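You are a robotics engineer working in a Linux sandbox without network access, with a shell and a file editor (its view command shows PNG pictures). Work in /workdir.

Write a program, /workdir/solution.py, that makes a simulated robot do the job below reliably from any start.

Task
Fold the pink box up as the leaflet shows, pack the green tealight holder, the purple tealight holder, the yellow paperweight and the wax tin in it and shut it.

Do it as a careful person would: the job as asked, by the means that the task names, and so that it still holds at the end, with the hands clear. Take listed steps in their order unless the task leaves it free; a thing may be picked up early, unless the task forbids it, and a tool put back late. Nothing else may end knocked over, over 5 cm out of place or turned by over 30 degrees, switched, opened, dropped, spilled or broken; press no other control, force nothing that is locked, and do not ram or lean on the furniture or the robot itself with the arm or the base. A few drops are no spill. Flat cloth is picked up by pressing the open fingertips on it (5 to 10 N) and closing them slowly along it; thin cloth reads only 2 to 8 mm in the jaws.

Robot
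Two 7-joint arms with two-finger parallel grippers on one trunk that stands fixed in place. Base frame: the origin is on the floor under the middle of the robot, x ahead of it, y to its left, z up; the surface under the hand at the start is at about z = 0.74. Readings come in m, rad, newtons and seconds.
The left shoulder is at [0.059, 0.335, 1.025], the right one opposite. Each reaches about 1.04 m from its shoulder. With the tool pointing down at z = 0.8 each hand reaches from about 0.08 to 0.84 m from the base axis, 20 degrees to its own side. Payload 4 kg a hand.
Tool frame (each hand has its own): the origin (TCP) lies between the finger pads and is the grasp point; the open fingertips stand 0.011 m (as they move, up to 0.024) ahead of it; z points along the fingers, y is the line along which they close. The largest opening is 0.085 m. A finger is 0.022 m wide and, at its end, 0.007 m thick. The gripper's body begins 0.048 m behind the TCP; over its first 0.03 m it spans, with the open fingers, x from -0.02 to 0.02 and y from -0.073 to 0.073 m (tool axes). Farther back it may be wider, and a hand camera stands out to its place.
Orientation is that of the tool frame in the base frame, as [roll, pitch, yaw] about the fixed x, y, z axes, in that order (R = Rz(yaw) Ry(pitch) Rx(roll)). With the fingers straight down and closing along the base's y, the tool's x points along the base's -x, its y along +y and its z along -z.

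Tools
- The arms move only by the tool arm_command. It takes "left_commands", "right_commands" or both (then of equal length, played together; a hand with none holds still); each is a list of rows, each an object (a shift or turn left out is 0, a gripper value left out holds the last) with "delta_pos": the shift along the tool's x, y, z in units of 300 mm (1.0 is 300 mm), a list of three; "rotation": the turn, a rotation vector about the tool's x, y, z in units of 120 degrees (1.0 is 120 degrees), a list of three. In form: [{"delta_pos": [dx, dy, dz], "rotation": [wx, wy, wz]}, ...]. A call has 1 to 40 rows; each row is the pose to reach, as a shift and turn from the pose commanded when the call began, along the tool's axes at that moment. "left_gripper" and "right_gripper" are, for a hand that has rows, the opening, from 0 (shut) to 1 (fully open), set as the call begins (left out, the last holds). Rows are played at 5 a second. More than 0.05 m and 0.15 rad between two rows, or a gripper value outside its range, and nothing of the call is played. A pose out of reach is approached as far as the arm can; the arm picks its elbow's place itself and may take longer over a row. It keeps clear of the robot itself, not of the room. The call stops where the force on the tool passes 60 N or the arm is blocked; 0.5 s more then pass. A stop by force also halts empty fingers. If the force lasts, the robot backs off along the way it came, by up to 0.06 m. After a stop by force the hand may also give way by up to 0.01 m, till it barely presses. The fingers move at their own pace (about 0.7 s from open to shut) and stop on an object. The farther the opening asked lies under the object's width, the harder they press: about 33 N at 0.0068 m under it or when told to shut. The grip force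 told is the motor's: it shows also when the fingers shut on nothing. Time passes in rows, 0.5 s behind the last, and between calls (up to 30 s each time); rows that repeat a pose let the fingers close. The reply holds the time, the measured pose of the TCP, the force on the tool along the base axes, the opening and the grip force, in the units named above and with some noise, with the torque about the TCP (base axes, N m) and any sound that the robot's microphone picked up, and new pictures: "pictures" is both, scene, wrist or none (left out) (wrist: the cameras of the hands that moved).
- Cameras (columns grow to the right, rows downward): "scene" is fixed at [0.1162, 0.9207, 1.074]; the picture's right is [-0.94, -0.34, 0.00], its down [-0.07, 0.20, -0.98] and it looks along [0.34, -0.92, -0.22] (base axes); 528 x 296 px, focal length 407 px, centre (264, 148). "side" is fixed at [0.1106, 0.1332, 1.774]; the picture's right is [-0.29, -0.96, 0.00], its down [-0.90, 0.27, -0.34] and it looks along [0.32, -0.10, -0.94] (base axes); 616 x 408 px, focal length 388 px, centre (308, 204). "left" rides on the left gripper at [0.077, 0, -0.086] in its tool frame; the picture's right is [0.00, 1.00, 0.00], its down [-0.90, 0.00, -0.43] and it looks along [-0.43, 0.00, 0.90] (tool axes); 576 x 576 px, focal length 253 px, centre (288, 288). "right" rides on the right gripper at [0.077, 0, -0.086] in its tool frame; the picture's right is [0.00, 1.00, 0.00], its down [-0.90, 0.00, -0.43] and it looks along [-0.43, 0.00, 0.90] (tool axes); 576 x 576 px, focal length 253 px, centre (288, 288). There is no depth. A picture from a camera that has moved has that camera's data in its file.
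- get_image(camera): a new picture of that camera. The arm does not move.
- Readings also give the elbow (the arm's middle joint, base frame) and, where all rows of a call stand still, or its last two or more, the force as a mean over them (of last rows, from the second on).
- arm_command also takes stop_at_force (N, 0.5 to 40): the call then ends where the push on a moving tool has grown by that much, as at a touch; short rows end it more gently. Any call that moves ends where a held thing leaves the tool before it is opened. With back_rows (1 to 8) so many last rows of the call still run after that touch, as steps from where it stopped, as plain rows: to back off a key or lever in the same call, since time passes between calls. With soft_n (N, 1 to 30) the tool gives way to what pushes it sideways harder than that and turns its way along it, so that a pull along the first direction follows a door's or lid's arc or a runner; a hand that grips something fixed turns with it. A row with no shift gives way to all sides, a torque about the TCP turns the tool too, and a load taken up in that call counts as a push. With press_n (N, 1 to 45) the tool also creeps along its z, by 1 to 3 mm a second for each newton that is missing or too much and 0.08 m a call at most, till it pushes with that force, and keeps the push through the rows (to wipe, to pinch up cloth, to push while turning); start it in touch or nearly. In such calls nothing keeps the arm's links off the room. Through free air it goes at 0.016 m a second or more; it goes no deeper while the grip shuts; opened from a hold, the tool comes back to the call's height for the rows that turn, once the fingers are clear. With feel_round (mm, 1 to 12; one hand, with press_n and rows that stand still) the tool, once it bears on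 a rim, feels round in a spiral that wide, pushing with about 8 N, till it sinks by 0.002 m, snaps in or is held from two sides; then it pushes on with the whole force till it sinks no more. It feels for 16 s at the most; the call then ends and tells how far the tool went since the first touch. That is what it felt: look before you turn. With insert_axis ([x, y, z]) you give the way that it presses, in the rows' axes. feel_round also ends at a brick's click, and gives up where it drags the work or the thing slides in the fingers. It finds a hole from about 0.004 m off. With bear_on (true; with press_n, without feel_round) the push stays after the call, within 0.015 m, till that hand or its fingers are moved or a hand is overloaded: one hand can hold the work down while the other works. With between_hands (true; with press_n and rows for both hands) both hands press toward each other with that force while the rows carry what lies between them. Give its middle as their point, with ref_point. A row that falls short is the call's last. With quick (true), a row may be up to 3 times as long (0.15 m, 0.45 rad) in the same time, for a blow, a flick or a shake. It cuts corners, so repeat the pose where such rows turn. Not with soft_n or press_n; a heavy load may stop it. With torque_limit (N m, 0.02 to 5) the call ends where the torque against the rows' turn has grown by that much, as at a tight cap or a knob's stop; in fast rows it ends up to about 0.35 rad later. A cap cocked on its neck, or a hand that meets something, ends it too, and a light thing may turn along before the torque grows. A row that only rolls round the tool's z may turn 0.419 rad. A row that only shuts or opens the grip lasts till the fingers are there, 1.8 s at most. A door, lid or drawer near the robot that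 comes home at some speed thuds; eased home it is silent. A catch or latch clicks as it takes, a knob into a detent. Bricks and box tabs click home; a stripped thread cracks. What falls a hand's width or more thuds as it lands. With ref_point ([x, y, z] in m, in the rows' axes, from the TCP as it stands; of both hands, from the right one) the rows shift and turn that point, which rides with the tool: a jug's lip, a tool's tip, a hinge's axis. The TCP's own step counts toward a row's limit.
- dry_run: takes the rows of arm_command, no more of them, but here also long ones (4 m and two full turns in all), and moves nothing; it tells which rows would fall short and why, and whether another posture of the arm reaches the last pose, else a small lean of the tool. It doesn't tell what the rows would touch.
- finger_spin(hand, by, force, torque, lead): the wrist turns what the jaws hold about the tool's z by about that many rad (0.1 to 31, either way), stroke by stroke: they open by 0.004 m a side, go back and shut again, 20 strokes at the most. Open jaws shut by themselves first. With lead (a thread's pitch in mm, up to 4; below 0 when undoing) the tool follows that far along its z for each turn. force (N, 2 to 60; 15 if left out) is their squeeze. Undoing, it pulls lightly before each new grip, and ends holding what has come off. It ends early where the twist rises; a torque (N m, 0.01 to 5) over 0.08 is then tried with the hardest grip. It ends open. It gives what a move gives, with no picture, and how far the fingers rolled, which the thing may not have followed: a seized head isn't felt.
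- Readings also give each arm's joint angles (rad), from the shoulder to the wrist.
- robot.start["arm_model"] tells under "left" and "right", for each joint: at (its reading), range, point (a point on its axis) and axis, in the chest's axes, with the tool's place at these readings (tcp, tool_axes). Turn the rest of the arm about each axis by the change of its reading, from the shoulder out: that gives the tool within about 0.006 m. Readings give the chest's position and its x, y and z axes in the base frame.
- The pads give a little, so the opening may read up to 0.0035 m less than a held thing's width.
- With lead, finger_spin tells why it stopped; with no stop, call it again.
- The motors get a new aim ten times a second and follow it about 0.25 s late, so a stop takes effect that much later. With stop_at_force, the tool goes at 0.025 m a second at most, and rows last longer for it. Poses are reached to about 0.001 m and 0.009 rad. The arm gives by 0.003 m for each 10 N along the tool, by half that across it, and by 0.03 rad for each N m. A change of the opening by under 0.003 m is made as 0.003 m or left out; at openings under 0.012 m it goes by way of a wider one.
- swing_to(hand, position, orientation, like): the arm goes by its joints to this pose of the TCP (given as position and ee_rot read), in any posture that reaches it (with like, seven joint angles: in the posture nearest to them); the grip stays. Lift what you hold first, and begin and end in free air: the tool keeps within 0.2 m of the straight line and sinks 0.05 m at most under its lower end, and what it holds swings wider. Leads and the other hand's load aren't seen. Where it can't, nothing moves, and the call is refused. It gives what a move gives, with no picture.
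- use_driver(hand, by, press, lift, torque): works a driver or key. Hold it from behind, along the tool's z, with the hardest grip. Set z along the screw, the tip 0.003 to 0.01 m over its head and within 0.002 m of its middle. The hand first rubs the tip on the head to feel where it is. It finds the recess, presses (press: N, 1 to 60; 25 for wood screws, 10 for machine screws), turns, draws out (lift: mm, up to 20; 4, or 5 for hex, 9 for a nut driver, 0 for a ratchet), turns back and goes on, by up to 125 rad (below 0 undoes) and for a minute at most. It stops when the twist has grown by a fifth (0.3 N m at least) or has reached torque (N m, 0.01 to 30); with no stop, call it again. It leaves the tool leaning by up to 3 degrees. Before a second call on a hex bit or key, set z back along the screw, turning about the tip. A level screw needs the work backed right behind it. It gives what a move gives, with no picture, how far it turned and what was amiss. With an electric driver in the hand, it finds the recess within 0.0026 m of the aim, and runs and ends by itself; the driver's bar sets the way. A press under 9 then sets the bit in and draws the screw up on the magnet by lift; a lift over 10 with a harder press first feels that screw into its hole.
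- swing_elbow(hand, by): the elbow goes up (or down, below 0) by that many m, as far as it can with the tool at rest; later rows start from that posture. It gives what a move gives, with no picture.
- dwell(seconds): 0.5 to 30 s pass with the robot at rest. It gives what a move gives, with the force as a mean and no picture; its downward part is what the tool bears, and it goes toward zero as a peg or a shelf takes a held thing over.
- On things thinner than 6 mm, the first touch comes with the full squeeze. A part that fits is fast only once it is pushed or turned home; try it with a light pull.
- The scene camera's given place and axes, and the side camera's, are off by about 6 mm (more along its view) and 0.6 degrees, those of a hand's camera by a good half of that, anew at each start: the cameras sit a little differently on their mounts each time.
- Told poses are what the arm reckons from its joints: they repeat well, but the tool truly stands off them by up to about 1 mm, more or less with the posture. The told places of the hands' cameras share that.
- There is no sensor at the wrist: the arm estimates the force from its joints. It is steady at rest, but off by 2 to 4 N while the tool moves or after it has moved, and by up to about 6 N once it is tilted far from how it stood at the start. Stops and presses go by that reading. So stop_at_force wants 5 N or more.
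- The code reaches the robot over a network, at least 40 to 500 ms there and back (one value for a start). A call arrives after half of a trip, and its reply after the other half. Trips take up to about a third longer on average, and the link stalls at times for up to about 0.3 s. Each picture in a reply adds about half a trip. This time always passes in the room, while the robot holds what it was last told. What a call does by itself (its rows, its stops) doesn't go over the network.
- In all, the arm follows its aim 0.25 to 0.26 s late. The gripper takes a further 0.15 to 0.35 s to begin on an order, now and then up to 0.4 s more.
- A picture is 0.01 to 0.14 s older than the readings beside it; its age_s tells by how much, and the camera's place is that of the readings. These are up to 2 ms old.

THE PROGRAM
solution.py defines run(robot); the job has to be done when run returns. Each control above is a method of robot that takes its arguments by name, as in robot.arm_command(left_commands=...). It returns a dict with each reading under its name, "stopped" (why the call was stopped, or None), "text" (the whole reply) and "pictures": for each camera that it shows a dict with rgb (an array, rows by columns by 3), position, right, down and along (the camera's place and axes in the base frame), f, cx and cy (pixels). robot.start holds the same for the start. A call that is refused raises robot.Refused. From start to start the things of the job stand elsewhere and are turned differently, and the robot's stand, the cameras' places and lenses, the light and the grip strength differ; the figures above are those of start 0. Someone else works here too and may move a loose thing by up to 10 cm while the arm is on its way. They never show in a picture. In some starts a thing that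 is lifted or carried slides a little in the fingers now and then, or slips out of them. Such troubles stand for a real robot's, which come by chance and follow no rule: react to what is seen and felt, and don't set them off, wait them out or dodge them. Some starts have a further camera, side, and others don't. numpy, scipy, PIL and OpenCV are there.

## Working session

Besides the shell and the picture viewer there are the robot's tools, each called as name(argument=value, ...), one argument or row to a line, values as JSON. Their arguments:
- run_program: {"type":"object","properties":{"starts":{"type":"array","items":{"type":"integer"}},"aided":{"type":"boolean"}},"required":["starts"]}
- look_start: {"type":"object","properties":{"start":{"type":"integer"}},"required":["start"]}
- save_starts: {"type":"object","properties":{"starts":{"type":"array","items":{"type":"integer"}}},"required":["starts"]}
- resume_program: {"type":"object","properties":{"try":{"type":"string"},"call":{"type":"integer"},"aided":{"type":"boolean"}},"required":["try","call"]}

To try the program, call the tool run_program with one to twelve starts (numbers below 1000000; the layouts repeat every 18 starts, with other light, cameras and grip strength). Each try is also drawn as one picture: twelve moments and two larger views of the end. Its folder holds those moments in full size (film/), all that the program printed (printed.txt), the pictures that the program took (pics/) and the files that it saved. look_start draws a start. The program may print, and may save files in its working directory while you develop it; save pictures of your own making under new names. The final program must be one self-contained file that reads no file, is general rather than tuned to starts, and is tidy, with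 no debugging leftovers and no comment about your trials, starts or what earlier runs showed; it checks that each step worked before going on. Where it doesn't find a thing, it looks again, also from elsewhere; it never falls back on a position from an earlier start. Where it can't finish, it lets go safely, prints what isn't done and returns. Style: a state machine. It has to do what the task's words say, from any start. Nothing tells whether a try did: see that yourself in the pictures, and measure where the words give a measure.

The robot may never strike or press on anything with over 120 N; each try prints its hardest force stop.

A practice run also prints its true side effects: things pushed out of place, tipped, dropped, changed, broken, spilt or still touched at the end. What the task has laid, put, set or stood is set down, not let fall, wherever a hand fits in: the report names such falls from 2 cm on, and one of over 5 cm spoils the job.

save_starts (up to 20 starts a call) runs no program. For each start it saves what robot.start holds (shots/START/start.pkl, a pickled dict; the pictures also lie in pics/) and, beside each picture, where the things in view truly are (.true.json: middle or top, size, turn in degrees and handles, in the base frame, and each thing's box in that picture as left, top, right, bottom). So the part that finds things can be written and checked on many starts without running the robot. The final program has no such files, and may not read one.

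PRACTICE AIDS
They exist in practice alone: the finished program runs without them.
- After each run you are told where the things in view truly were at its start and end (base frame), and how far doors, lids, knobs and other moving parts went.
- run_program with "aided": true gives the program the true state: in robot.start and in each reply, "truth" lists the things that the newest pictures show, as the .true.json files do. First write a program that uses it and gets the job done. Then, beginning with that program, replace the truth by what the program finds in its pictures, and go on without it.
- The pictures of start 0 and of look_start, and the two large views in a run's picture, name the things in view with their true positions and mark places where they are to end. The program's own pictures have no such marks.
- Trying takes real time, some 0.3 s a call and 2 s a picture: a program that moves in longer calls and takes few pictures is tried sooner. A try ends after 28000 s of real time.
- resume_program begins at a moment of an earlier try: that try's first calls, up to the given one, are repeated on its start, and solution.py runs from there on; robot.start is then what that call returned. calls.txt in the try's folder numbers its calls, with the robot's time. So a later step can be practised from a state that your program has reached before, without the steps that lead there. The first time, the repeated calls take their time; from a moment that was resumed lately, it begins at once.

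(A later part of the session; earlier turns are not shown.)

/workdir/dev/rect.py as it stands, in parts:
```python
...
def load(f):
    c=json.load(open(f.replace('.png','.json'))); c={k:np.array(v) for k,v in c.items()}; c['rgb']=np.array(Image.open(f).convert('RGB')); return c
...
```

resume_program(
  try="014_start7",
  call=58,
  aided=true,
)

```text
start 7: the program ran to its end; ended at 171 s after 17 calls; force stops 0; side effects: post box is still touched; picture: runs/017_start7/film.png
truly, at the start (base frame, m): pink box middle [0.427, 0.036, 0.741], turned -103.0 degrees; green tealight holder middle [0.514, 0.244, 0.751], turned 124.0 degrees; pink box inside top [0.429, 0.035, 0.743], turned -103.0 degrees; purple tealight holder middle [0.476, -0.268, 0.751], turned -67.0 degrees; yellow paperweight middle [0.383, -0.204, 0.749], turned 157.0 degrees; wax tin middle [0.367, 0.279, 0.749], turned -1.0 degrees; pink box right back ear middle [0.495, -0.094, 0.741], turned to 0.0 degrees (shut 90.0, open 0.0); pink box right lid wing middle [0.59, -0.106, 0.741], turned to 0.0 degrees (shut 90.0, open 0.0); pink box left side middle [0.453, 0.144, 0.741], turned to 0.0 degrees (shut 90.0, open 0.0); pink box left front ear middle [0.358, 0.166, 0.741], turned to -0.0 degrees (shut 90.0, open 0.0); pink box left back ear middle [0.546, 0.122, 0.741], turned to 0.0 degrees (shut 90.0, open 0.0); pink box right side middle [0.402, -0.073, 0.741], turned to 0.0 degrees (shut 90.0, open 0.0); pink box back wall middle [0.521, 0.014, 0.741], turned to -0.0 degrees (shut 90.0, open 0.0); pink box lid middle [0.61, -0.007, 0.741], turned to 0.0 degrees (shut 90.0, open 0.0); pink box left lid wing middle [0.635, 0.09, 0.741], turned to 0.0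 degrees (shut 90.0, open 0.0); pink box lid flap middle [0.694, -0.027, 0.741], turned to 0.0 degrees (shut 90.0, open 0.0)
truly, at the end (base frame, m): pink box middle [0.435, 0.037, 0.741], turned -103.0 degrees; green tealight holder middle [0.514, 0.244, 0.751], turned 124.0 degrees; pink box inside top [0.436, 0.037, 0.743], turned -103.0 degrees; purple tealight holder middle [0.476, -0.268, 0.751], turned -67.0 degrees; yellow paperweight middle [0.383, -0.204, 0.749], turned 157.0 degrees; wax tin middle [0.367, 0.279, 0.749], turned -1.0 degrees; pink box back wall middle [0.529, 0.016, 0.741], turned to 0.1 degrees (shut 90.0, open 0.0); pink box left back ear middle [0.518, 0.089, 0.774], turned to 86.4 degrees (shut 90.0, open 0.0); pink box right back ear middle [0.487, -0.045, 0.774], turned to 88.1 degrees (shut 90.0, open 0.0); pink box inner wall middle [0.289, 0.07, 0.755], turned to 2.6 degrees (shut 90.0, open 0.0); pink box wall top middle [0.314, 0.064, 0.743], turned to 22.6 degrees (shut 90.0, open 0.0); pink box front wall middle [0.341, 0.058, 0.742], turned to 0.1 degrees (shut 90.0, open 0.0); pink box right front ear middle [0.352, -0.013, 0.775], turned to 86.8 degrees (shut 90.0, open 0.0); pink box left side middle [0.455, 0.13, 0.765], turned to 70.4 degrees (shut 90.0, open 0.0); pink box left front ear middle [0.381, 0.118, 0.774], turned to 86.9 degrees (shut 90.0, open 0.0); pink box right side middle [0.414, -0.055, 0.765], turned to 70.0 degrees (shut 90.0, open 0.0)
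truly, parts that move: pink box right back ear turns from 90 (shut) to 0 (open) degrees: 0 at the start, 0 to 88.1 on the way, 88.1 at the end; pink box right lid wing turns from 90 (shut) to 0 (open) degrees: 0 at the start, 0 to 0 on the way, 0 at the end; pink box left side turns from 90 (shut) to 0 (open) degrees: 0 at the start, 0 to 70.5 on the way, 70.4 at the end; pink box left front ear turns from 90 (shut) to 0 (open) degrees: -0 at the start, -0 to 87 on the way, 86.9 at the end; pink box left back ear turns from 90 (shut) to 0 (open) degrees: 0 at the start, 0 to 86.4 on the way, 86.4 at the end; pink box right side turns from 90 (shut) to 0 (open) degrees: 0 at the start, 0 to 70 on the way, 70 at the end; pink box back wall turns from 90 (shut) to 0 (open) degrees: -0 at the start, -0 to 0.1 on the way, 0.1 at the end; pink box lid turns from 90 (shut) to 0 (open) degrees: 0 at the start, -0.1 to 0 on the way, -0.1 at the end
edge #10 l[  -0.6 -182.4   -0.3] F[  0.5 -11.4   6.6] r[-1.2 37.3  3.2] F[ 3.5 -1.1 17.5] 
 #11 l[  -1.6 -177.4   22.8] F[ -1.1 -10.1   1.4] r[-1.7 39.4  3.2] F[ 2.6  1.7 16.6] 
    >  Ls=70 Rs=70 LF=87 RF=87 LB=86 RB=88 fw=5 top=8 in=7
 #12 l[  -0.3 -148.9   43.3] F[ 0.2 -3.4  2. ] r[-2.  40.1  3.2] F[ 2.1  2.5 16.2] 
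    >  Ls=70 Rs=70 LF=87 RF=87 LB=86 RB=88 fw=3 top=51 in=14
    > rel Ls=70 Rs=70 LF=87 RF=87 LB=86 RB=88 top=23 in=3
 #16 l[   1.2 -141.9   69.1] F[-0.1 -0.9 -1.2] r[-2.  39.8  3.2] F[ 2.   2.4 15.8] 
    >  Ls=70 Rs=70 LF=87 RF=87 LB=86 RB=88 top=23 in=3
(-86, 82, 48, 0.1) [-0.3 -1.3 -2.4]     >  Ls=70 Rs=70 LF=87 RF=87 LB=86 RB=88 top=23 in=3
```

```bash
cd /workdir && ls dev runs && cat dev/lib0.py
```

```text
dev:
a.png
b.png
e1.py
e2.py
e3.py
e4.py
e5.py
lib0.py
m.py
rect.py
side0.png
side1.png
steps.py

runs:
002_start17
003_start17
004_start17
005_start17
006_start17
007_start17
008_start17
009_start17
010_start7
011_start7
012_start7
013_start7
014_start7
015_start7
016_start7
017_start7
import numpy as np, json, pickle, os, time
from scipy.spatial.transform import Rotation as Rot
np.set_printoptions(precision=4, suppress=True, linewidth=200)
HANDS=('left','right')
def rot(axis,deg): 
    a=np.array(axis,float); return Rot.from_rotvec(a/np.linalg.norm(a)*np.radians(deg)).as_matrix()
def pose(p,R):
    T=np.eye(4); T[:3,:3]=R; T[:3,3]=p; return T
def frame(z,x):
    z=np.array(z,float); z/=np.linalg.norm(z); x=np.array(x,float); x=x-z*(x@z); x/=np.linalg.norm(x)
    return np.column_stack([x,np.cross(z,x),z])
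def tip_ahead(opening):
    y=0.037-(0.0853-opening)/2
    return 0.011+np.sqrt(0.0575**2-y*y)-0.044
def interp(A,B,t):
    w=Rot.from_matrix(A[:3,:3].T@B[:3,:3]).as_rotvec()
    return pose(A[:3,3]*(1-t)+B[:3,3]*t, A[:3,:3]@Rot.from_rotvec(w*t).as_matrix())
class Rig:
    def __init__(s,robot):
        s.r=robot; s.last=robot.start if 'left_position' in robot.start else {**robot.dwell(seconds=0.5),**robot.start}; s.cmd={h:s.meas(h) for h in HANDS}; s.n=0
    def meas(s,h):
        return pose(s.last[h+'_position'],Rot.from_euler('xyz',s.last[h+'_ee_rot']).as_matrix())
    def note(s,rep):
        old=s.last; s.last=dict(old); s.last.update(rep); s.n+=1; return rep
    def go(s,left=None,right=None,step=0.04,turn=0.12,gl=None,gr=None,hold=0,**kw):
        paths={h:p for h,p in (('left',left),('right',right)) if p is not None}
        paths={h:([p] if isinstance(p,np.ndarray) else list(p)) for h,p in paths.items()}
        m=max(len(p) for p in paths.values())
        for h in paths: paths[h]=[s.cmd[h]]+paths[h]+[paths[h][-1]]*(m-len(paths[h]))
        rows={h:[] for h in paths}
        for i in range(m):
            n=1
            for h,p in paths.items():
                d=np.linalg.norm(p[i+1][:3,3]-p[i][:3,3]); a=Rot.from_matrix(p[i][:3,:3].T@p[i+1][:3,:3]).magnitude()
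                n=max(n,int(np.ceil(d/step-1e-6)),int(np.ceil(a/turn-1e-6)))
            for h,p in paths.items(): rows[h]+=[interp(p[i],p[i+1],(k+1)/n) for k in range(n)]
        for h in rows: rows[h]+=[rows[h][-1]]*hold
        N=len(next(iter(rows.values()))); pics=kw.pop('pictures',None)
        for a in range(0,N,40):
            args=dict(kw)
            for h in rows:
                C=s.cmd[h]; out=[]
                for T in rows[h][a:a+40]:
                    D=np.linalg.inv(C)@T
                    out.append({'delta_pos':(D[:3,3]/0.3).tolist(),'rotation':(Rot.from_matrix(D[:3,:3]).as_rotvec()/np.radians(120)).tolist()})
                args[h+'_commands']=out
                g=gl if h=='left' else gr
                if g is not None and a==0: args[h+'_gripper']=float(g)
            if pics and a+40>=N: args['pictures']=pics
            rep=s.note(s.r.arm_command(**args))
            with open('log.txt','a') as f:
                f.write('#%d t=%.1f rows=%d %s\n'%(s.n,rep['t'],min(40,N-a),kw))
                for h in rows: f.write('   %s want %s err %s rot %.1f F %s q %s\n'%(h,rows[h][min(a+40,N)-1][:3,3],np.round(1000*(s.meas(h)[:3,3]-rows[h][min(a+40,N)-1][:3,3]),1),np.degrees(Rot.from_matrix(s.meas(h)[:3,:3].T@rows[h][min(a+40,N)-1][:3,:3]).magnitude()),rep[h+'_force'],rep[h+'_joint angles']))
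                for l in rep['text'].split('\n'):
                    if not l.startswith(('t:','left_','right_','chest','left joints','right joints')): f.write('   ! '+l+'\n')
            for h in rows:
                s.cmd[h]=rows[h][min(a+40,N)-1]
                if rep['stopped'] or 'press_n' in kw or 'soft_n' in kw or np.linalg.norm(s.cmd[h][:3,3]-s.meas(h)[:3,3])>0.015: s.cmd[h]=s.meas(h)
            if rep['stopped']:
                s.cmd={h:s.meas(h) for h in HANDS}
                s.why=rep['stopped']; print('  STOP',rep['stopped'][:90]) if 'as much as was asked' not in rep['stopped'] else 0; break
        return rep
    def sync(s): s.cmd={h:s.meas(h) for h in HANDS}
    def pic(s,cam):
        rep=s.r.get_image(camera=cam); s.n+=1
        if 'truth' in rep: s.last['truth']=rep['truth']
        return rep
    def show(s,tag=''):
        print(tag,'#%d t=%.1f'%(s.n,s.last['t']),*['%s p%s e%s F%s o%.4f'%(h[0],np.array(s.last[h+'_position']),np.round((s.meas(h)[:3,3]-s.cmd[h][:3,3])*1000,1),np.round(s.last[h+'_force'],1),s.last[h+'_opening']) for h in HANDS])
def things(rep):
    t=rep['truth']; t=t['things'] if isinstance(t,dict) else t
    return {x['name']:x for x in t}
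def angles(rep):
    return {n[9:]:t['now'] for n,t in things(rep).items() if 'now' in t}
def box_from_truth(rep):
    T=things(rep); b=T['pink box']; c=np.array(b['centre']); y=np.radians(b['yaw'])
    return pose([c[0],c[1],0.74],rot([0,0,1],np.degrees(y)))
def tipT(B,p,z,x,opening=0.0):
    """TCP pose with the fingertip middle at p (mm, box frame)."""
    R=frame(z,x); return B@pose(np.array(p,float)/1000-R[:,2]*tip_ahead(opening),R)
def lean(deg,az):
    """tool z for a hand whose body leans by deg toward azimuth az (box frame)"""
    d,a=np.radians(deg),np.radians(az); return np.array([-np.sin(d)*np.cos(a),-np.sin(d)*np.sin(a),-np.cos(d)])
def az(a): return np.array([np.cos(np.radians(a)),np.sin(np.radians(a)),0])
def tell(g,tag,cam='side',keys=None):
    rep=g.pic(cam); A=angles(rep); T=things(rep)
    b=T.get('pink box',{})
    print('   >>',tag,'#%d'%g.n,{k:v for k,v in A.items() if abs(v)>0.6},b.get('centre'),b.get('yaw'),b.get('tilt'))
    return A
def btip(g,B,h):
    T=np.linalg.inv(B)@g.meas(h); return np.round((T[:3,3]+T[:3,2]*tip_ahead(g.last[h+'_opening']))*1000,1)
def bshow(g,B,tag=''):
    print(tag,'#%d t=%.1f'%(g.n,g.last['t']),*['%s tip%s F%s o%.1f'%(h[0],btip(g,B,h),np.round(B[:3,:3].T@np.array(g.last[h+'_force']),1),1000*g.last[h+'_opening']) for h in HANDS],*[l for l in g.last['text'].split('\n') if 'sound' in l.lower() or 'hear' in l.lower()])
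def v3(*a): return np.array(a,float)
def cs(d): return np.cos(np.radians(d)),np.sin(np.radians(d))
class Sec:
    """section across a hinge lying on the table: origin o (mm), u outward azimuth"""
    def __init__(s,B,o,uaz,cam_in=True,z0=0): s.B=B; s.o=v3(o[0],o[1],z0); s.a=uaz; s.u=az(uaz); s.cam=cam_in
    def edge(s,u,w,l=0):
        c,sn=cs(l); n=-c*s.u+sn*v3(0,0,1)
        return tipT(s.B,s.o+u*s.u+v3(0,0,w)-11*n,lean(l,s.a),n if s.cam else -n)
def corner(th,L):
    c,s=cs(th); return L*c+1.5*s,1.5+L*s-1.5*c
def F(g,B,h): return np.round(B[:3,:3].T@np.array(g.last[h+'_force']),1)
def st(g,B,tag=''):
    print(tag,'#%d'%g.n,*['%s%s F%s'%(h[0],btip(g,B,h),F(g,B,h)) for h in HANDS],[l for l in g.last['text'].split('\n') if ':' not in l or any(k in l.lower() for k in ('sound','hear','click','short'))] or '')
SHORT={'left side':'Ls','right side':'Rs','left front ear':'LF','right front ear':'RF','left back ear':'LB','right back ear':'RB','front wall':'fw','wall top':'top','inner wall':'in','back wall':'bw','lid':'lid','lid flap':'flap','left lid wing':'Lw','right lid wing':'Rw'}
def ang(g,tag='',cams=('side',),only=None):
    A={};b=None
    for c in cams:
        rep=g.pic(c); A.update(angles(rep)); b=things(rep).get('pink box',b)
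    A={SHORT[k]:v for k,v in A.items()}
    print('   >>',tag,'#%d'%g.n,' '.join('%s=%.0f'%(k,A[k]) for k in SHORT.values() if k in A and abs(A[k])>0.9 and (only is None or k in only)),b and (b['centre'],b['yaw'],b['tilt']))
    return A
def touch(g,B,h,Tf,z_from,z_to,f=6):
    g.go(**{h:Tf(z_from)}); g.go(**{h:Tf(z_to)},stop_at_force=f); return btip(g,B,h)[2]
def live(g,tag=''):
    A={SHORT[k]:v for k,v in angles(g.last).items()}
    print('    >',tag,' '.join('%s=%.0f'%(k,A[k]) for k in SHORT.values() if k in A and abs(A[k])>0.9)); return A
def snd(g): return [l for l in g.last['text'].split('\n') if not l.startswith(('t:','left_','right_','chest','left joints','right joints'))] or ''
```

```bash
cd /workdir && cat dev/steps.py && cat dev/e4.py && cat dev/e5.py && cat dev/m.py && cat dev/rect.py
```

```text
def hold(g,B,h,x,y,l,laz,cam,depth=9):
    H=lambda z: tipT(B,[x,y,z],lean(l,laz),az(cam))
    g.go(**{h:H(80),'g'+h[0]:0}); z=touch(g,B,h,H,12,-5)
    g.go(**{h:H(z-depth)}); return H
def side(g,B,sg,peak=140):
    w,h=('left','right') if sg<0 else ('right','left')
    a=180 if sg<0 else 0
    S=Sec(B,(sg*86.6,30),a)
    g.go(**{w:S.edge(55,0,0)+np.pad([[0],[0],[0.08]],((0,1),(3,0))),'g'+w[0]:0})
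    z0=touch(g,B,w,lambda z:S.edge(54,z),8,-5); S.o[2]=z0; g.go(**{w:S.edge(54,2)})
    hold(g,B,h,-sg*40,-35,15,180-a,-90,10)
    def arc(t): d=8-t/20; c,s=cs(t); return S.edge((49-d)*c,-0.8+(49-0.7*d)*s)
    g.go(**{w:[S.edge(54,-0.5),arc(0)]},step=0.004)
    g.go(**{w:[arc(t) for t in list(np.arange(1.5,15,1.5))+list(np.arange(15,56,2.5))]}); 
    def under(t,d=10):
        l=np.interp(t,[30,90,130,160],[0,15,15,10]); u,z=corner(t,49); c,s=cs(l)
        if t<90-l: return S.edge(u-d*s,z-d*c,l)
        u,z=corner(t,np.interp(t,[120,160],[49-d,46])); return S.edge(u,z,l)
    P=[arc(45),S.edge(44,28),S.edge(53,20),S.edge(52,8)]+[under(t) for t in np.arange(20,peak+1,5)]
    g.go(**{w:P},hold=1); st(g,B,'flat'); live(g)
    g.go(**{w:[under(t) for t in np.arange(peak-10,69,-10)]+[S.edge(30,70)]}); ang(g,'rest')
def ear(g,B,sg,fb,wd=16):
    w='left' if sg<0 else 'right'; op=0.05
    hinge=v3(sg*86.6,fb*68.2,0); i=v3(-sg,0,0); o=v3(0,fb,0)
    T=lambda c,z,opn=op: tipT(B,[c[0],c[1],z],lean(0,0),az(-90),opn)
    def at(phi,rho=42):
        c,s=cs(phi); d=c*o+s*i; m=-c*i+s*o
        pts=[(a*i+b*o) for a,b in ((0,11),(0,-11),(7.5,11),(7.5,-11),(13.5,7.5),(13.5,-7.5))]
        k=min(pts,key=lambda p:p@m+1e-3*(p@d))
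        soft=np.array([np.exp(-(p@m)/2) for p in pts]); kk=sum(p*x for p,x in zip(pts,soft))/soft.sum()
        f=hinge+(rho-kk@d)*d+(1.5-k@m)*m-i*np.interp(phi,[0,130],[10,3])
        return f-i*op*500
    g.go(**{w:T(at(-25),85),'g'+w[0]:op/0.085})
    c=hinge+i*(wd/2-1.5)-o*(38-11)
    g.go(**{w:[T(at(-25),27)]+[T(at(p),27) for p in range(-10,131,10)]+[T(c,27)]},hold=1); live(g)
    g.go(**{w:T(c,27),'g'+w[0]:wd/85},hold=3); live(g)
    g.go(**{w:T(c,27),'g'+w[0]:op/0.085},hold=2)
    g.go(**{w:[T(at(p),27) for p in range(130,69,-15)]+[T(at(70),85)]}); live(g,'rest')
def up(g,*hs,dz=0.09):
    P={}
    for h in hs: P[h]=g.cmd[h].copy(); P[h][2,3]+=dz
    g.go(**P)


def crimp(g,B,w,S,L,top,d0=8):
    g.go(**{w:S.edge(L+7,80),'g'+w[0]:0})
    def arc(t): d=d0-t/20; c,s=cs(t); return S.edge((L-d)*c,-0.8+(L-0.7*d)*s)
    g.go(**{w:[S.edge(L+7,8),S.edge(L+7,-0.3)]}); g.go(**{w:arc(0)},step=0.004); st(g,B,'edge')
    g.go(**{w:[arc(t) for t in list(np.arange(1.5,15,1.5))+list(np.arange(15,36,2.5))]}); st(g,B); live(g)
    g.go(**{w:[arc(t) for t in list(np.arange(37.5,top+1,2.5))]}); st(g,B); live(g)
    c,s=cs(top-25)
    g.go(**{w:[arc(top-10),arc(top-20),S.edge((L+6)*c,(L+3)*s),S.edge(L+6,L+10),S.edge(L+10,90)]}); live(g,'rel')
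def roll(g,B,w,cam=0):
    def T(y,z,l,op):
        c,s=cs(l); return tipT(B,[0,y-op/2*c,z-op/2*s],lean(l,-90),az(cam),op/1000)
    G='g'+w[0]
    g.go(**{w:T(-192,90,0,48),G:48/85})
    g.go(**{w:[T(-192,8,0,48)]})
    g.go(**{w:[T(-184,10,0,48),T(-179,16,0,48),T(-167,37,0,48),T(-147,57,5,48),T(-118,73,10,48)]},step=0.008); st(g,B); live(g)
    for y,z,l,op in ((-86,82,18,48),(-54,78,25,48),(-38,67,25,48),(-30,55,25,48),(-28,42,18,47),(-32,30,12,42),(-38,20,8,35),(-49,14,4,24),(-58,12,0,15),(-63.5,12,0,9)):
        g.go(**{w:T(y,z,l,op),G:op/85},step=0.005,hold=1); print((y,z,round(g.last[w+'_opening']*1000),g.last[w+'_finger_force']),F(g,B,w),snd(g),end=''); A=live(g)
        if A.get('fw',90)<20: return
    g.go(**{w:T(-57,12,0,22),G:22/85},hold=2); live(g,'open')
    g.go(**{w:T(-57,100,0,22)}); ang(g,'rest',('side',w))
def run(robot):
    g=Rig(robot); B=box_from_truth(robot.start)
    side(g,B,-1)
    up(g,'left','right'); g.go(left=tipT(B,[-150,0,120],lean(0,0),az(-90)))
    side(g,B,1)
    g.go(right=tipT(B,[150,0,100],lean(0,0),az(-90)))
    ear(g,B,1,-1); ear(g,B,1,1)
    up(g,'left'); g.go(left=tipT(B,[-150,0,120],lean(0,0),az(-90)))
    B=box_from_truth(g.pic('side'))
    hold(g,B,'right',40,-20,10,0,-90)
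    ear(g,B,-1,1); ear(g,B,-1,-1); ang(g,'ears',('side','scene'))
def run(robot):
    g=Rig(robot); up(g,'right'); g.sync(); B=box_from_truth(g.pic('side'))
    g.go(left=tipT(B,[-60,-170,120],lean(0,0),az(0)))
    hold(g,B,'right',0,35,25,90,180,12)
    crimp(g,B,'left',Sec(B,(0,-124),-90,True,-0.5),49,75)
    roll(g,B,'left')
import sys
from PIL import Image
# usage: m.py out cols scale files[:x0,y0,x1,y1]
out,cols,sc=sys.argv[1],int(sys.argv[2]),float(sys.argv[3])
ims=[]
for f in sys.argv[4:]:
    c=None
    if ':' in f: f,c=f.split(':'); c=tuple(map(int,c.split(',')))
    im=Image.open(f).convert('RGB')
    if c: im=im.crop(c)
    ims.append(im.resize((int(im.width*sc),int(im.height*sc)),Image.LANCZOS))
w=max(i.width for i in ims); h=max(i.height for i in ims)
W=Image.new('RGB',(w*cols,h*((len(ims)+cols-1)//cols)))
for k,i in enumerate(ims): W.paste(i,((k%cols)*w,(k//cols)*h))
W.save(out)
import numpy as np, json, cv2, sys
from PIL import Image, ImageDraw
def load(f):
    c=json.load(open(f.replace('.png','.json'))); c={k:np.array(v) for k,v in c.items()}; c['rgb']=np.array(Image.open(f).convert('RGB')); return c
def rectify(c,cx,cy,yaw,x0,x1,y0,y1,s,z=0.743):
    X,Y=np.meshgrid(np.arange(x0,x1,1/s),np.arange(y1,y0,-1/s)); a=np.radians(yaw)
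    P=np.stack([cx+(X*np.cos(a)-Y*np.sin(a))/1000,cy+(X*np.sin(a)+Y*np.cos(a))/1000,X*0+z],-1)-c['position']
    d=P@c['along']; u=c['cx']-0.5+c['f']*(P@c['right'])/d; v=c['cy']-0.5+c['f']*(P@c['down'])/d
    return cv2.remap(c['rgb'],u.astype('f'),v.astype('f'),cv2.INTER_CUBIC)
if __name__=='__main__':
    ims=[]
    for f,y0,y1 in (('runs/003_start17/pics/004_right.png',-190,-40),('runs/003_start17/pics/002_right.png',40,190)):
        im=Image.fromarray(rectify(load(f),0.443,-0.035,-88.2,-150,150,y0,y1,5)); d=ImageDraw.Draw(im)
        for x in range(-150,151,10): d.line([( (x+150)*5,0),((x+150)*5,12 if x%50 else 30)],fill=(0,0,0))
        for y in range(y0,y1+1,10): d.line([(0,(y1-y)*5),(15,(y1-y)*5)],fill=(0,0,0)); d.text((18,(y1-y)*5-5),str(y),fill=(0,0,0))
        ims.append(np.array(im))
    Image.fromarray(np.vstack(ims[::-1])).save('dev/a.png')
```

View /workdir/start0/pics/000_side.png

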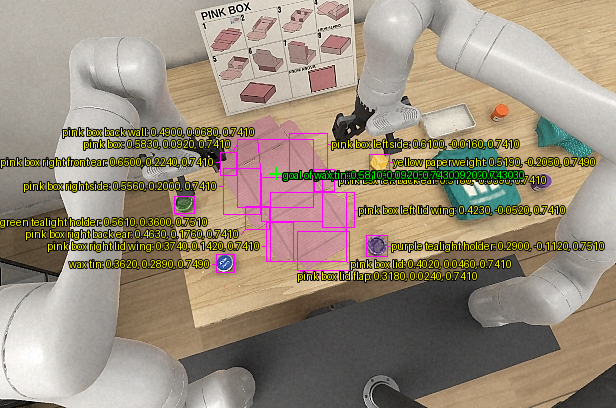

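```bash
cd /workdir && ls runs/017_start7 runs/017_start7/film runs/017_start7/pics && cat runs/017_start7/printed.txt | cut -c1-250 && cat shots/7/pics/000_side.true.json | head -c 3000
```

```text
runs/017_start7:
calls.txt
film
film.png
log.txt
pics
printed.txt
solution.py

runs/017_start7/film:
00_130s.png
01_130s.png
02_130s.png
03_139s.png
04_139s.png
05_148s.png
06_148s.png
07_158s.png
08_158s.png
09_168s.png
10_168s.png
11_171s.png

runs/017_start7/pics:
079_scene.json
079_scene.png
081_side.json
081_side.png
edge #10 l[  -0.6 -182.4   -0.3] F[  0.5 -11.4   6.6] r[-1.2 37.3  3.2] F[ 3.5 -1.1 17.5] 
 #11 l[  -1.6 -177.4   22.8] F[ -1.1 -10.1   1.4] r[-1.7 39.4  3.2] F[ 2.6  1.7 16.6] 
    >  Ls=70 Rs=70 LF=87 RF=87 LB=86 RB=88 fw=5 top=8 in=7
 #12 l[  -0.3 -148.9   43.3] F[ 0.2 -3.4  2. ] r[-2.  40.1  3.2] F[ 2.1  2.5 16.2] 
    >  Ls=70 Rs=70 LF=87 RF=87 LB=86 RB=88 fw=3 top=51 in=14
    > rel Ls=70 Rs=70 LF=87 RF=87 LB=86 RB=88 top=23 in=3
 #16 l[   1.2 -141.9   69.1] F[-0.1 -0.9 -1.2] r[-2.  39.8  3.2] F[ 2.   2.4 15.8] 
    >  Ls=70 Rs=70 LF=87 RF=87 LB=86 RB=88 top=23 in=3
(-86, 82, 48, 0.1) [-0.3 -1.3 -2.4]     >  Ls=70 Rs=70 LF=87 RF=87 LB=86 RB=88 top=23 in=3
{"time_s": 0.0, "things": [{"name": "pink box", "centre": [0.427, 0.036, 0.741], "size": [0.173, 0.143, 0.003], "yaw": -103.0, "tilt": 0, "foot_top_z": [0.74, 0.743], "box": [253, 177, 319, 237]}, {"name": "green tealight holder", "centre": [0.514, 0.244, 0.751], "size": [0.052, 0.052, 0.022], "yaw": 124.0, "tilt": 0, "foot_top_z": [0.74, 0.762], "box": [204, 208, 222, 226]}, {"name": "pink box inside", "top": [0.429, 0.035, 0.743], "size": [0.146, 0.106], "yaw": -103.0}, {"name": "purple tealight holder", "centre": [0.476, -0.268, 0.751], "size": [0.052, 0.052, 0.022], "yaw": -67.0, "tilt": 0, "foot_top_z":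 [0.74, 0.762], "box": [350, 136, 367, 153]}, {"name": "yellow paperweight", "centre": [0.383, -0.204, 0.749], "size": [0.056, 0.048, 0.018], "yaw": 157.0, "tilt": 0, "foot_top_z": [0.74, 0.758], "box": [349, 170, 366, 188]}, {"name": "wax tin", "centre": [0.367, 0.279, 0.749], "size": [0.046, 0.046, 0.018], "yaw": -1.0, "tilt": 0, "foot_top_z": [0.74, 0.758], "box": [218, 256, 235, 272]}, {"name": "pink box right back ear", "centre": [0.495, -0.094, 0.741], "handles": [[0.517, -0.095, 0.741]], "moves": "turns", "axis": [-0.23, -0.97, 0.0], "pivot": [0.468, -0.089, 0.741], "now": 0.0, "shut_open": [90.0, 0.0], "box": [301, 158, 319, 178]}, {"name": "pink box right lid wing", "centre": [0.59, -0.106, 0.741], "handles": [[0.597, -0.122, 0.741]], "moves": "turns", "axis": [-0.97, 0.23, 0.0], "pivot": [0.591, -0.087, 0.741], "now": 0.0, "shut_open": [90.0, 0.0], "box": [287, 128, 306, 162]}, {"name": "pink box left side", "centre": [0.453, 0.144, 0.741], "moves": "turns", "axis": [0.97, -0.23, 0.0], "pivot": [0.447, 0.12, 0.741], "now": 0.0, "shut_open": [90.0, 0.0], "box": [238, 195, 266, 241]}, {"name": "pink box left front ear", "centre": [0.358, 0.166, 0.741], "handles": [[0.333, 0.162, 0.741]], "moves": "turns", "axis": [0.23, 0.97, 0.0], "pivot": [0.386, 0.16, 0.741], "now": -0.0, "shut_open": [90.0, 0.0], "box": [251, 236, 270, 258]}, {"name": "pink box left back ear", "centre": [0.546, 0.122, 0.741], "handles": [[0.564, 0.107, 0.741]], "moves": "turns", "axis": [-0.23, -0.97, 0.0], "pivot": [0.519, 0.129, 0.741], "now": 0.0, "shut_open": [90.0, 0.0], "box": [235, 179, 252, 199]}, {"name": "pink box right side", "centre": [0.402, -0.073, 0.741], "moves": "turns", "axis": [-0.97, 0.23, 0.0], "pivot": [0.408, -0.049, 0.741], "now": 0.0, "shut_open": [90.0, 0.0], "box":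 [305, 173, 334, 218]}, {"name": "pink box back wall", "centre": [0.521, 0.014, 0.741], "moves": "turns", "axis": [-0.23, -0.97, 0.0], "pivot": [0.497, 0.019, 0.741], "now": -0.0, "shut_open": [90.0, 0.0], "box": [248, 163, 305, 193]}, {"name": "pink box lid", "centre": [0.61, -0.007, 0.741], "moves": "turns", "axis": [-0.23, -0.97, 0.0], "pivot": [0.545, 0.008, 0.741], "now": 0.0, "shut_open": [90.0, 0.0], "box": [238, 126, 299, 179]}, {"name": "pink box left lid wing", "centre": [0.635, 0.09, 0.741], "handles": [[0.65, 0.101, 0.741]], "moves": "turns", "axis": [0.97, -0.23, 0.
```

View /workdir/runs/017_start7/film.png

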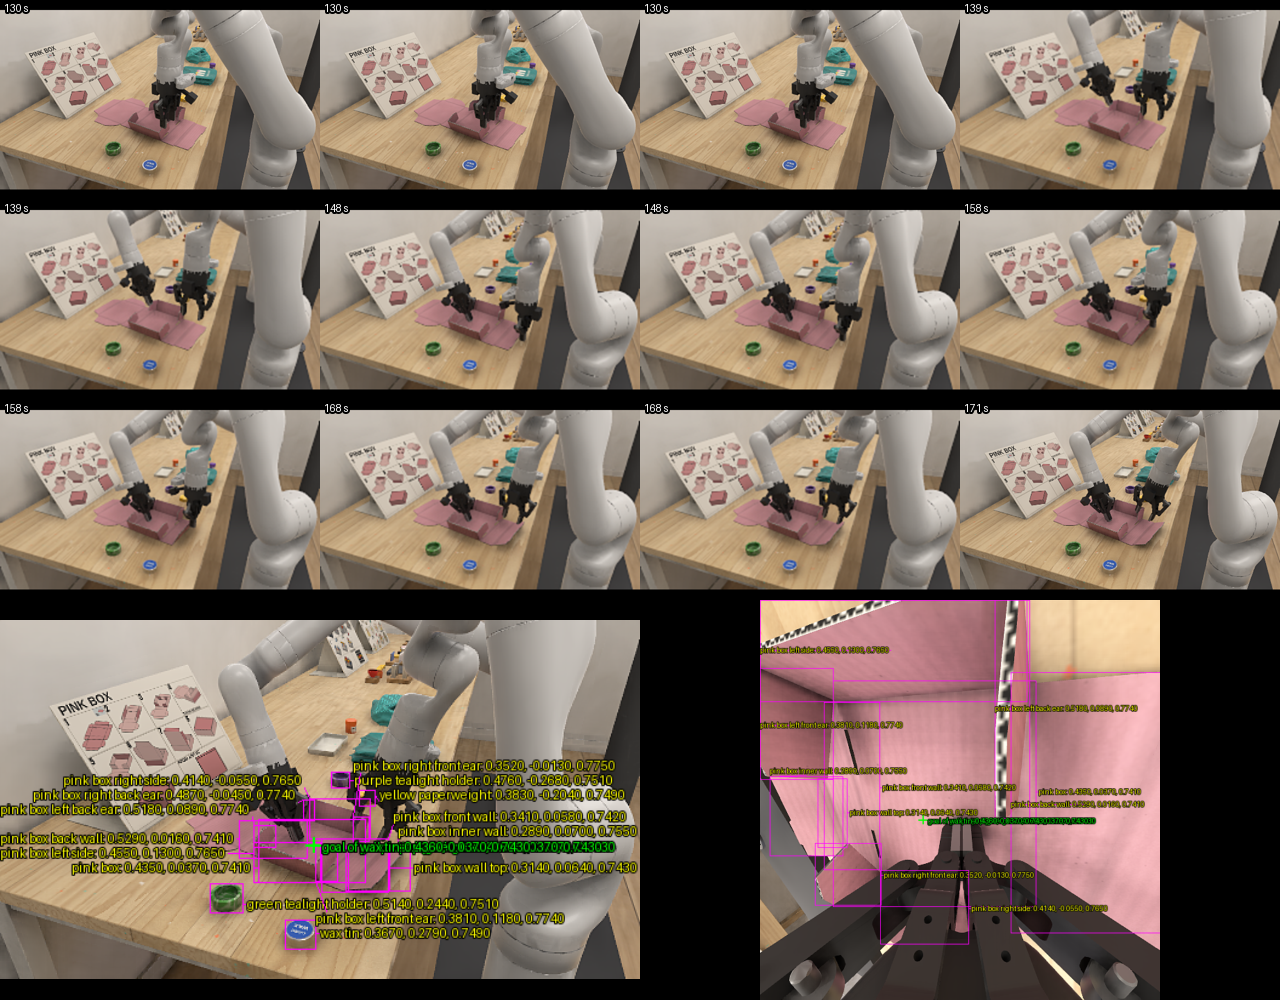

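```bash
cd /workdir && python3 -c "
import json
d=json.load(open('shots/7/pics/000_side.true.json'))
for t in d['things'][16:]: print(t)
print([k for k in d])
"; cat runs/014_start7/calls.txt | cut -c1-140 | tail -8; tail -30 runs/017_start7/log.txt | cut -c1-220
```

```text
['time_s', 'things']
51 116.5 s arm_command
52 118.6 s arm_command
53 123.2 s arm_command
54 125.3 s arm_command
55 127.3 s arm_command
56 129.5 s arm_command
57 129.7 s get_image
58 130.1 s get_image
   left want [0.2779 0.1337 0.8842] err [-0.2  0.4  0.3] rot 0.4 F [0.3, -1.2, -0.7] q [0.204, 0.281, -0.637, 2.213, 0.264, 0.714, 0.773]
#4 t=139.2 rows=14 {}
   right want [0.4741 0.0268 0.842 ] err [ 0.2  0.4 -0.2] rot 0.0 F [-0.9, -1.3, -0.3] q [0.421, 1.005, -0.29, 1.03, -0.079, 1.426, 0.752]
#5 t=140.3 rows=2 {}
   right want [0.4741 0.0268 0.774 ] err [ 0.  -0.1 -0.2] rot 0.3 F [-1.9, 1.3, -1.4] q [0.419, 1.096, -0.284, 1.068, -0.065, 1.3, 0.784]
#6 t=141.8 rows=1 {'stop_at_force': 6}
   right want [0.4741 0.0268 0.757 ] err [0.5 0.1 9.6] rot 0.2 F [-2.8, -0.8, 0.9] q [0.419, 1.108, -0.284, 1.07, -0.063, 1.288, 0.785]
   ! stopped in row 1 (right hand): the force on the tool changed by as much as was asked; the commanded pose now lies on the row's line, as far along as the tool got
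#7 t=142.8 rows=1 {}
   right want [0.4741 0.0268 0.7547] err [ 0.4  0.1 10.3] rot 0.3 F [-4.9, -4.0, 18.3] q [0.422, 1.108, -0.281, 1.07, -0.063, 1.283, 0.777]
#8 t=146.4 rows=14 {}
   left want [0.2439 0.08   0.8437] err [-0.3 -0.7 -0.3] rot 0.2 F [0.0, -1.0, 0.0] q [0.78, 0.361, -0.188, 2.231, 0.12, 0.557, -0.834]
#9 t=147.7 rows=3 {}
   left want [0.2439 0.08   0.7634] err [-0.3 -0.6  0.5] rot 0.1 F [-0.1, 0.2, 1.3] q [0.86, 0.583, -0.094, 2.302, 0.194, 0.262, -0.899]
#10 t=149.3 rows=4 {}
   left want [0.2585 0.0766 0.7629] err [-5.8  1.9  1. ] rot 0.8 F [-11.2, 2.1, 6.6] q [0.819, 0.593, -0.115, 2.269, 0.192, 0.3, -0.867]
#11 t=153.7 rows=18 {}
   left want [0.2643 0.0752 0.7885] err [-6.4  3.1 -1.5] rot 1.1 F [-9.6, 3.3, 1.4] q [0.78, 0.534, -0.147, 2.239, 0.173, 0.396, -0.838]
#12 t=157.6 rows=16 {}
   left want [0.2872 0.07   0.8074] err [-2.1  0.8  0.1] rot 0.3 F [-3.4, 0.6, 2.0] q [0.723, 0.503, -0.166, 2.164, 0.161, 0.49, -0.784]
#13 t=159.4 rows=5 {}
   left want [0.241  0.0806 0.8537] err [-0.7  0.2  0.2] rot 0.3 F [-0.4, 0.1, -0.5] q [0.78, 0.328, -0.197, 2.229, 0.112, 0.588, -0.833]
#14 t=163.0 rows=14 {}
   left want [0.2195 0.0856 0.8515] err [-0.1 -0.1  0. ] rot 0.3 F [0.3, 0.0, -0.2] q [0.497, 0.372, -0.62, 2.262, 0.384, 0.606, 0.389]
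#15 t=164.5 rows=3 {}
   left want [0.2195 0.0856 0.7695] err [-0.7  0.1 -0.6] rot 0.3 F [-0.4, 0.5, -1.7] q [0.747, 0.578, -0.326, 2.351, 0.654, 0.297, 0.147]
#16 t=168.2 rows=15 {}
   left want [0.2884 0.0697 0.83  ] err [-0.6 -1.   0.2] rot 0.3 F [-0.9, 0.3, -1.2] q [0.667, 0.421, -0.365, 2.265, 0.675, 0.435, 0.195]
#17 t=170.6 rows=8 {}
   left want [0.3175 0.063  0.835 ] err [-0.5 -0.7 -0.1] rot 0.4 F [-1.2, 0.6, -2.4] q [0.855, 0.4, -0.15, 2.3, 0.916, 0.339, -0.045]
```

```bash
cd /workdir && ls runs/002_start17/pics runs/003_start17/pics | grep png | tr '\n' ' '; python3 dev/m.py dev/a.png 3 0.6 $(ls runs/002_start17/pics/*.png | head -6)
```

```text
000_left.png 000_right.png 000_scene.png 000_side.png 000_left.png 000_right.png 000_scene.png 000_side.png 001_left.png 001_right.png 002_right.png 004_right.png 007_left.png 008_left.png 
```

View /workdir/dev/a.png

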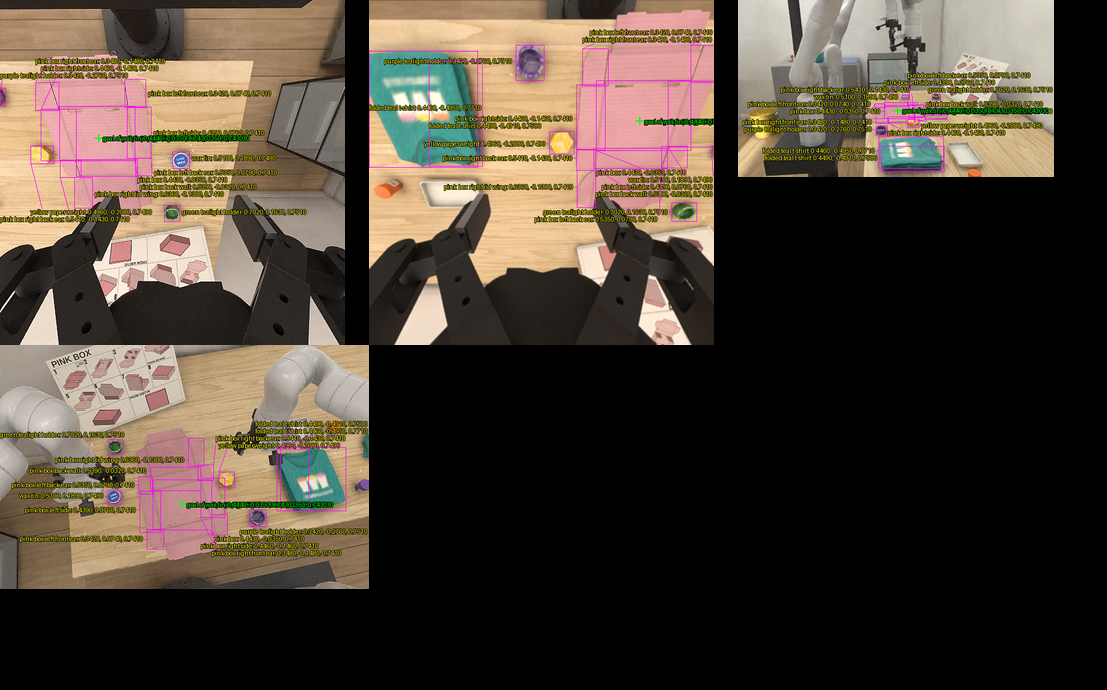

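```bash
cd /workdir && python3 dev/m.py dev/a.png 2 1.1 runs/003_start17/pics/001_left.png runs/003_start17/pics/001_right.png
```

```text
(no output)
```

View /workdir/dev/a.png

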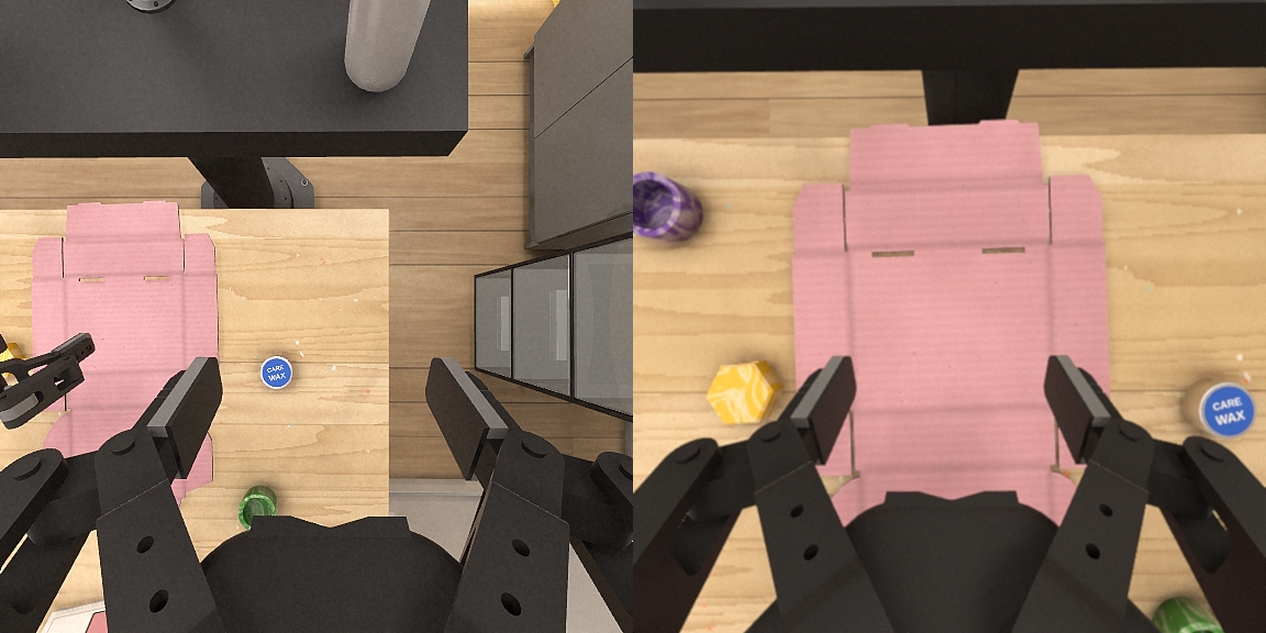

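```bash
cd /workdir && python3 dev/m.py dev/a.png 2 1.1 runs/003_start17/pics/007_left.png runs/003_start17/pics/008_left.png
```

```text
(no output)
```

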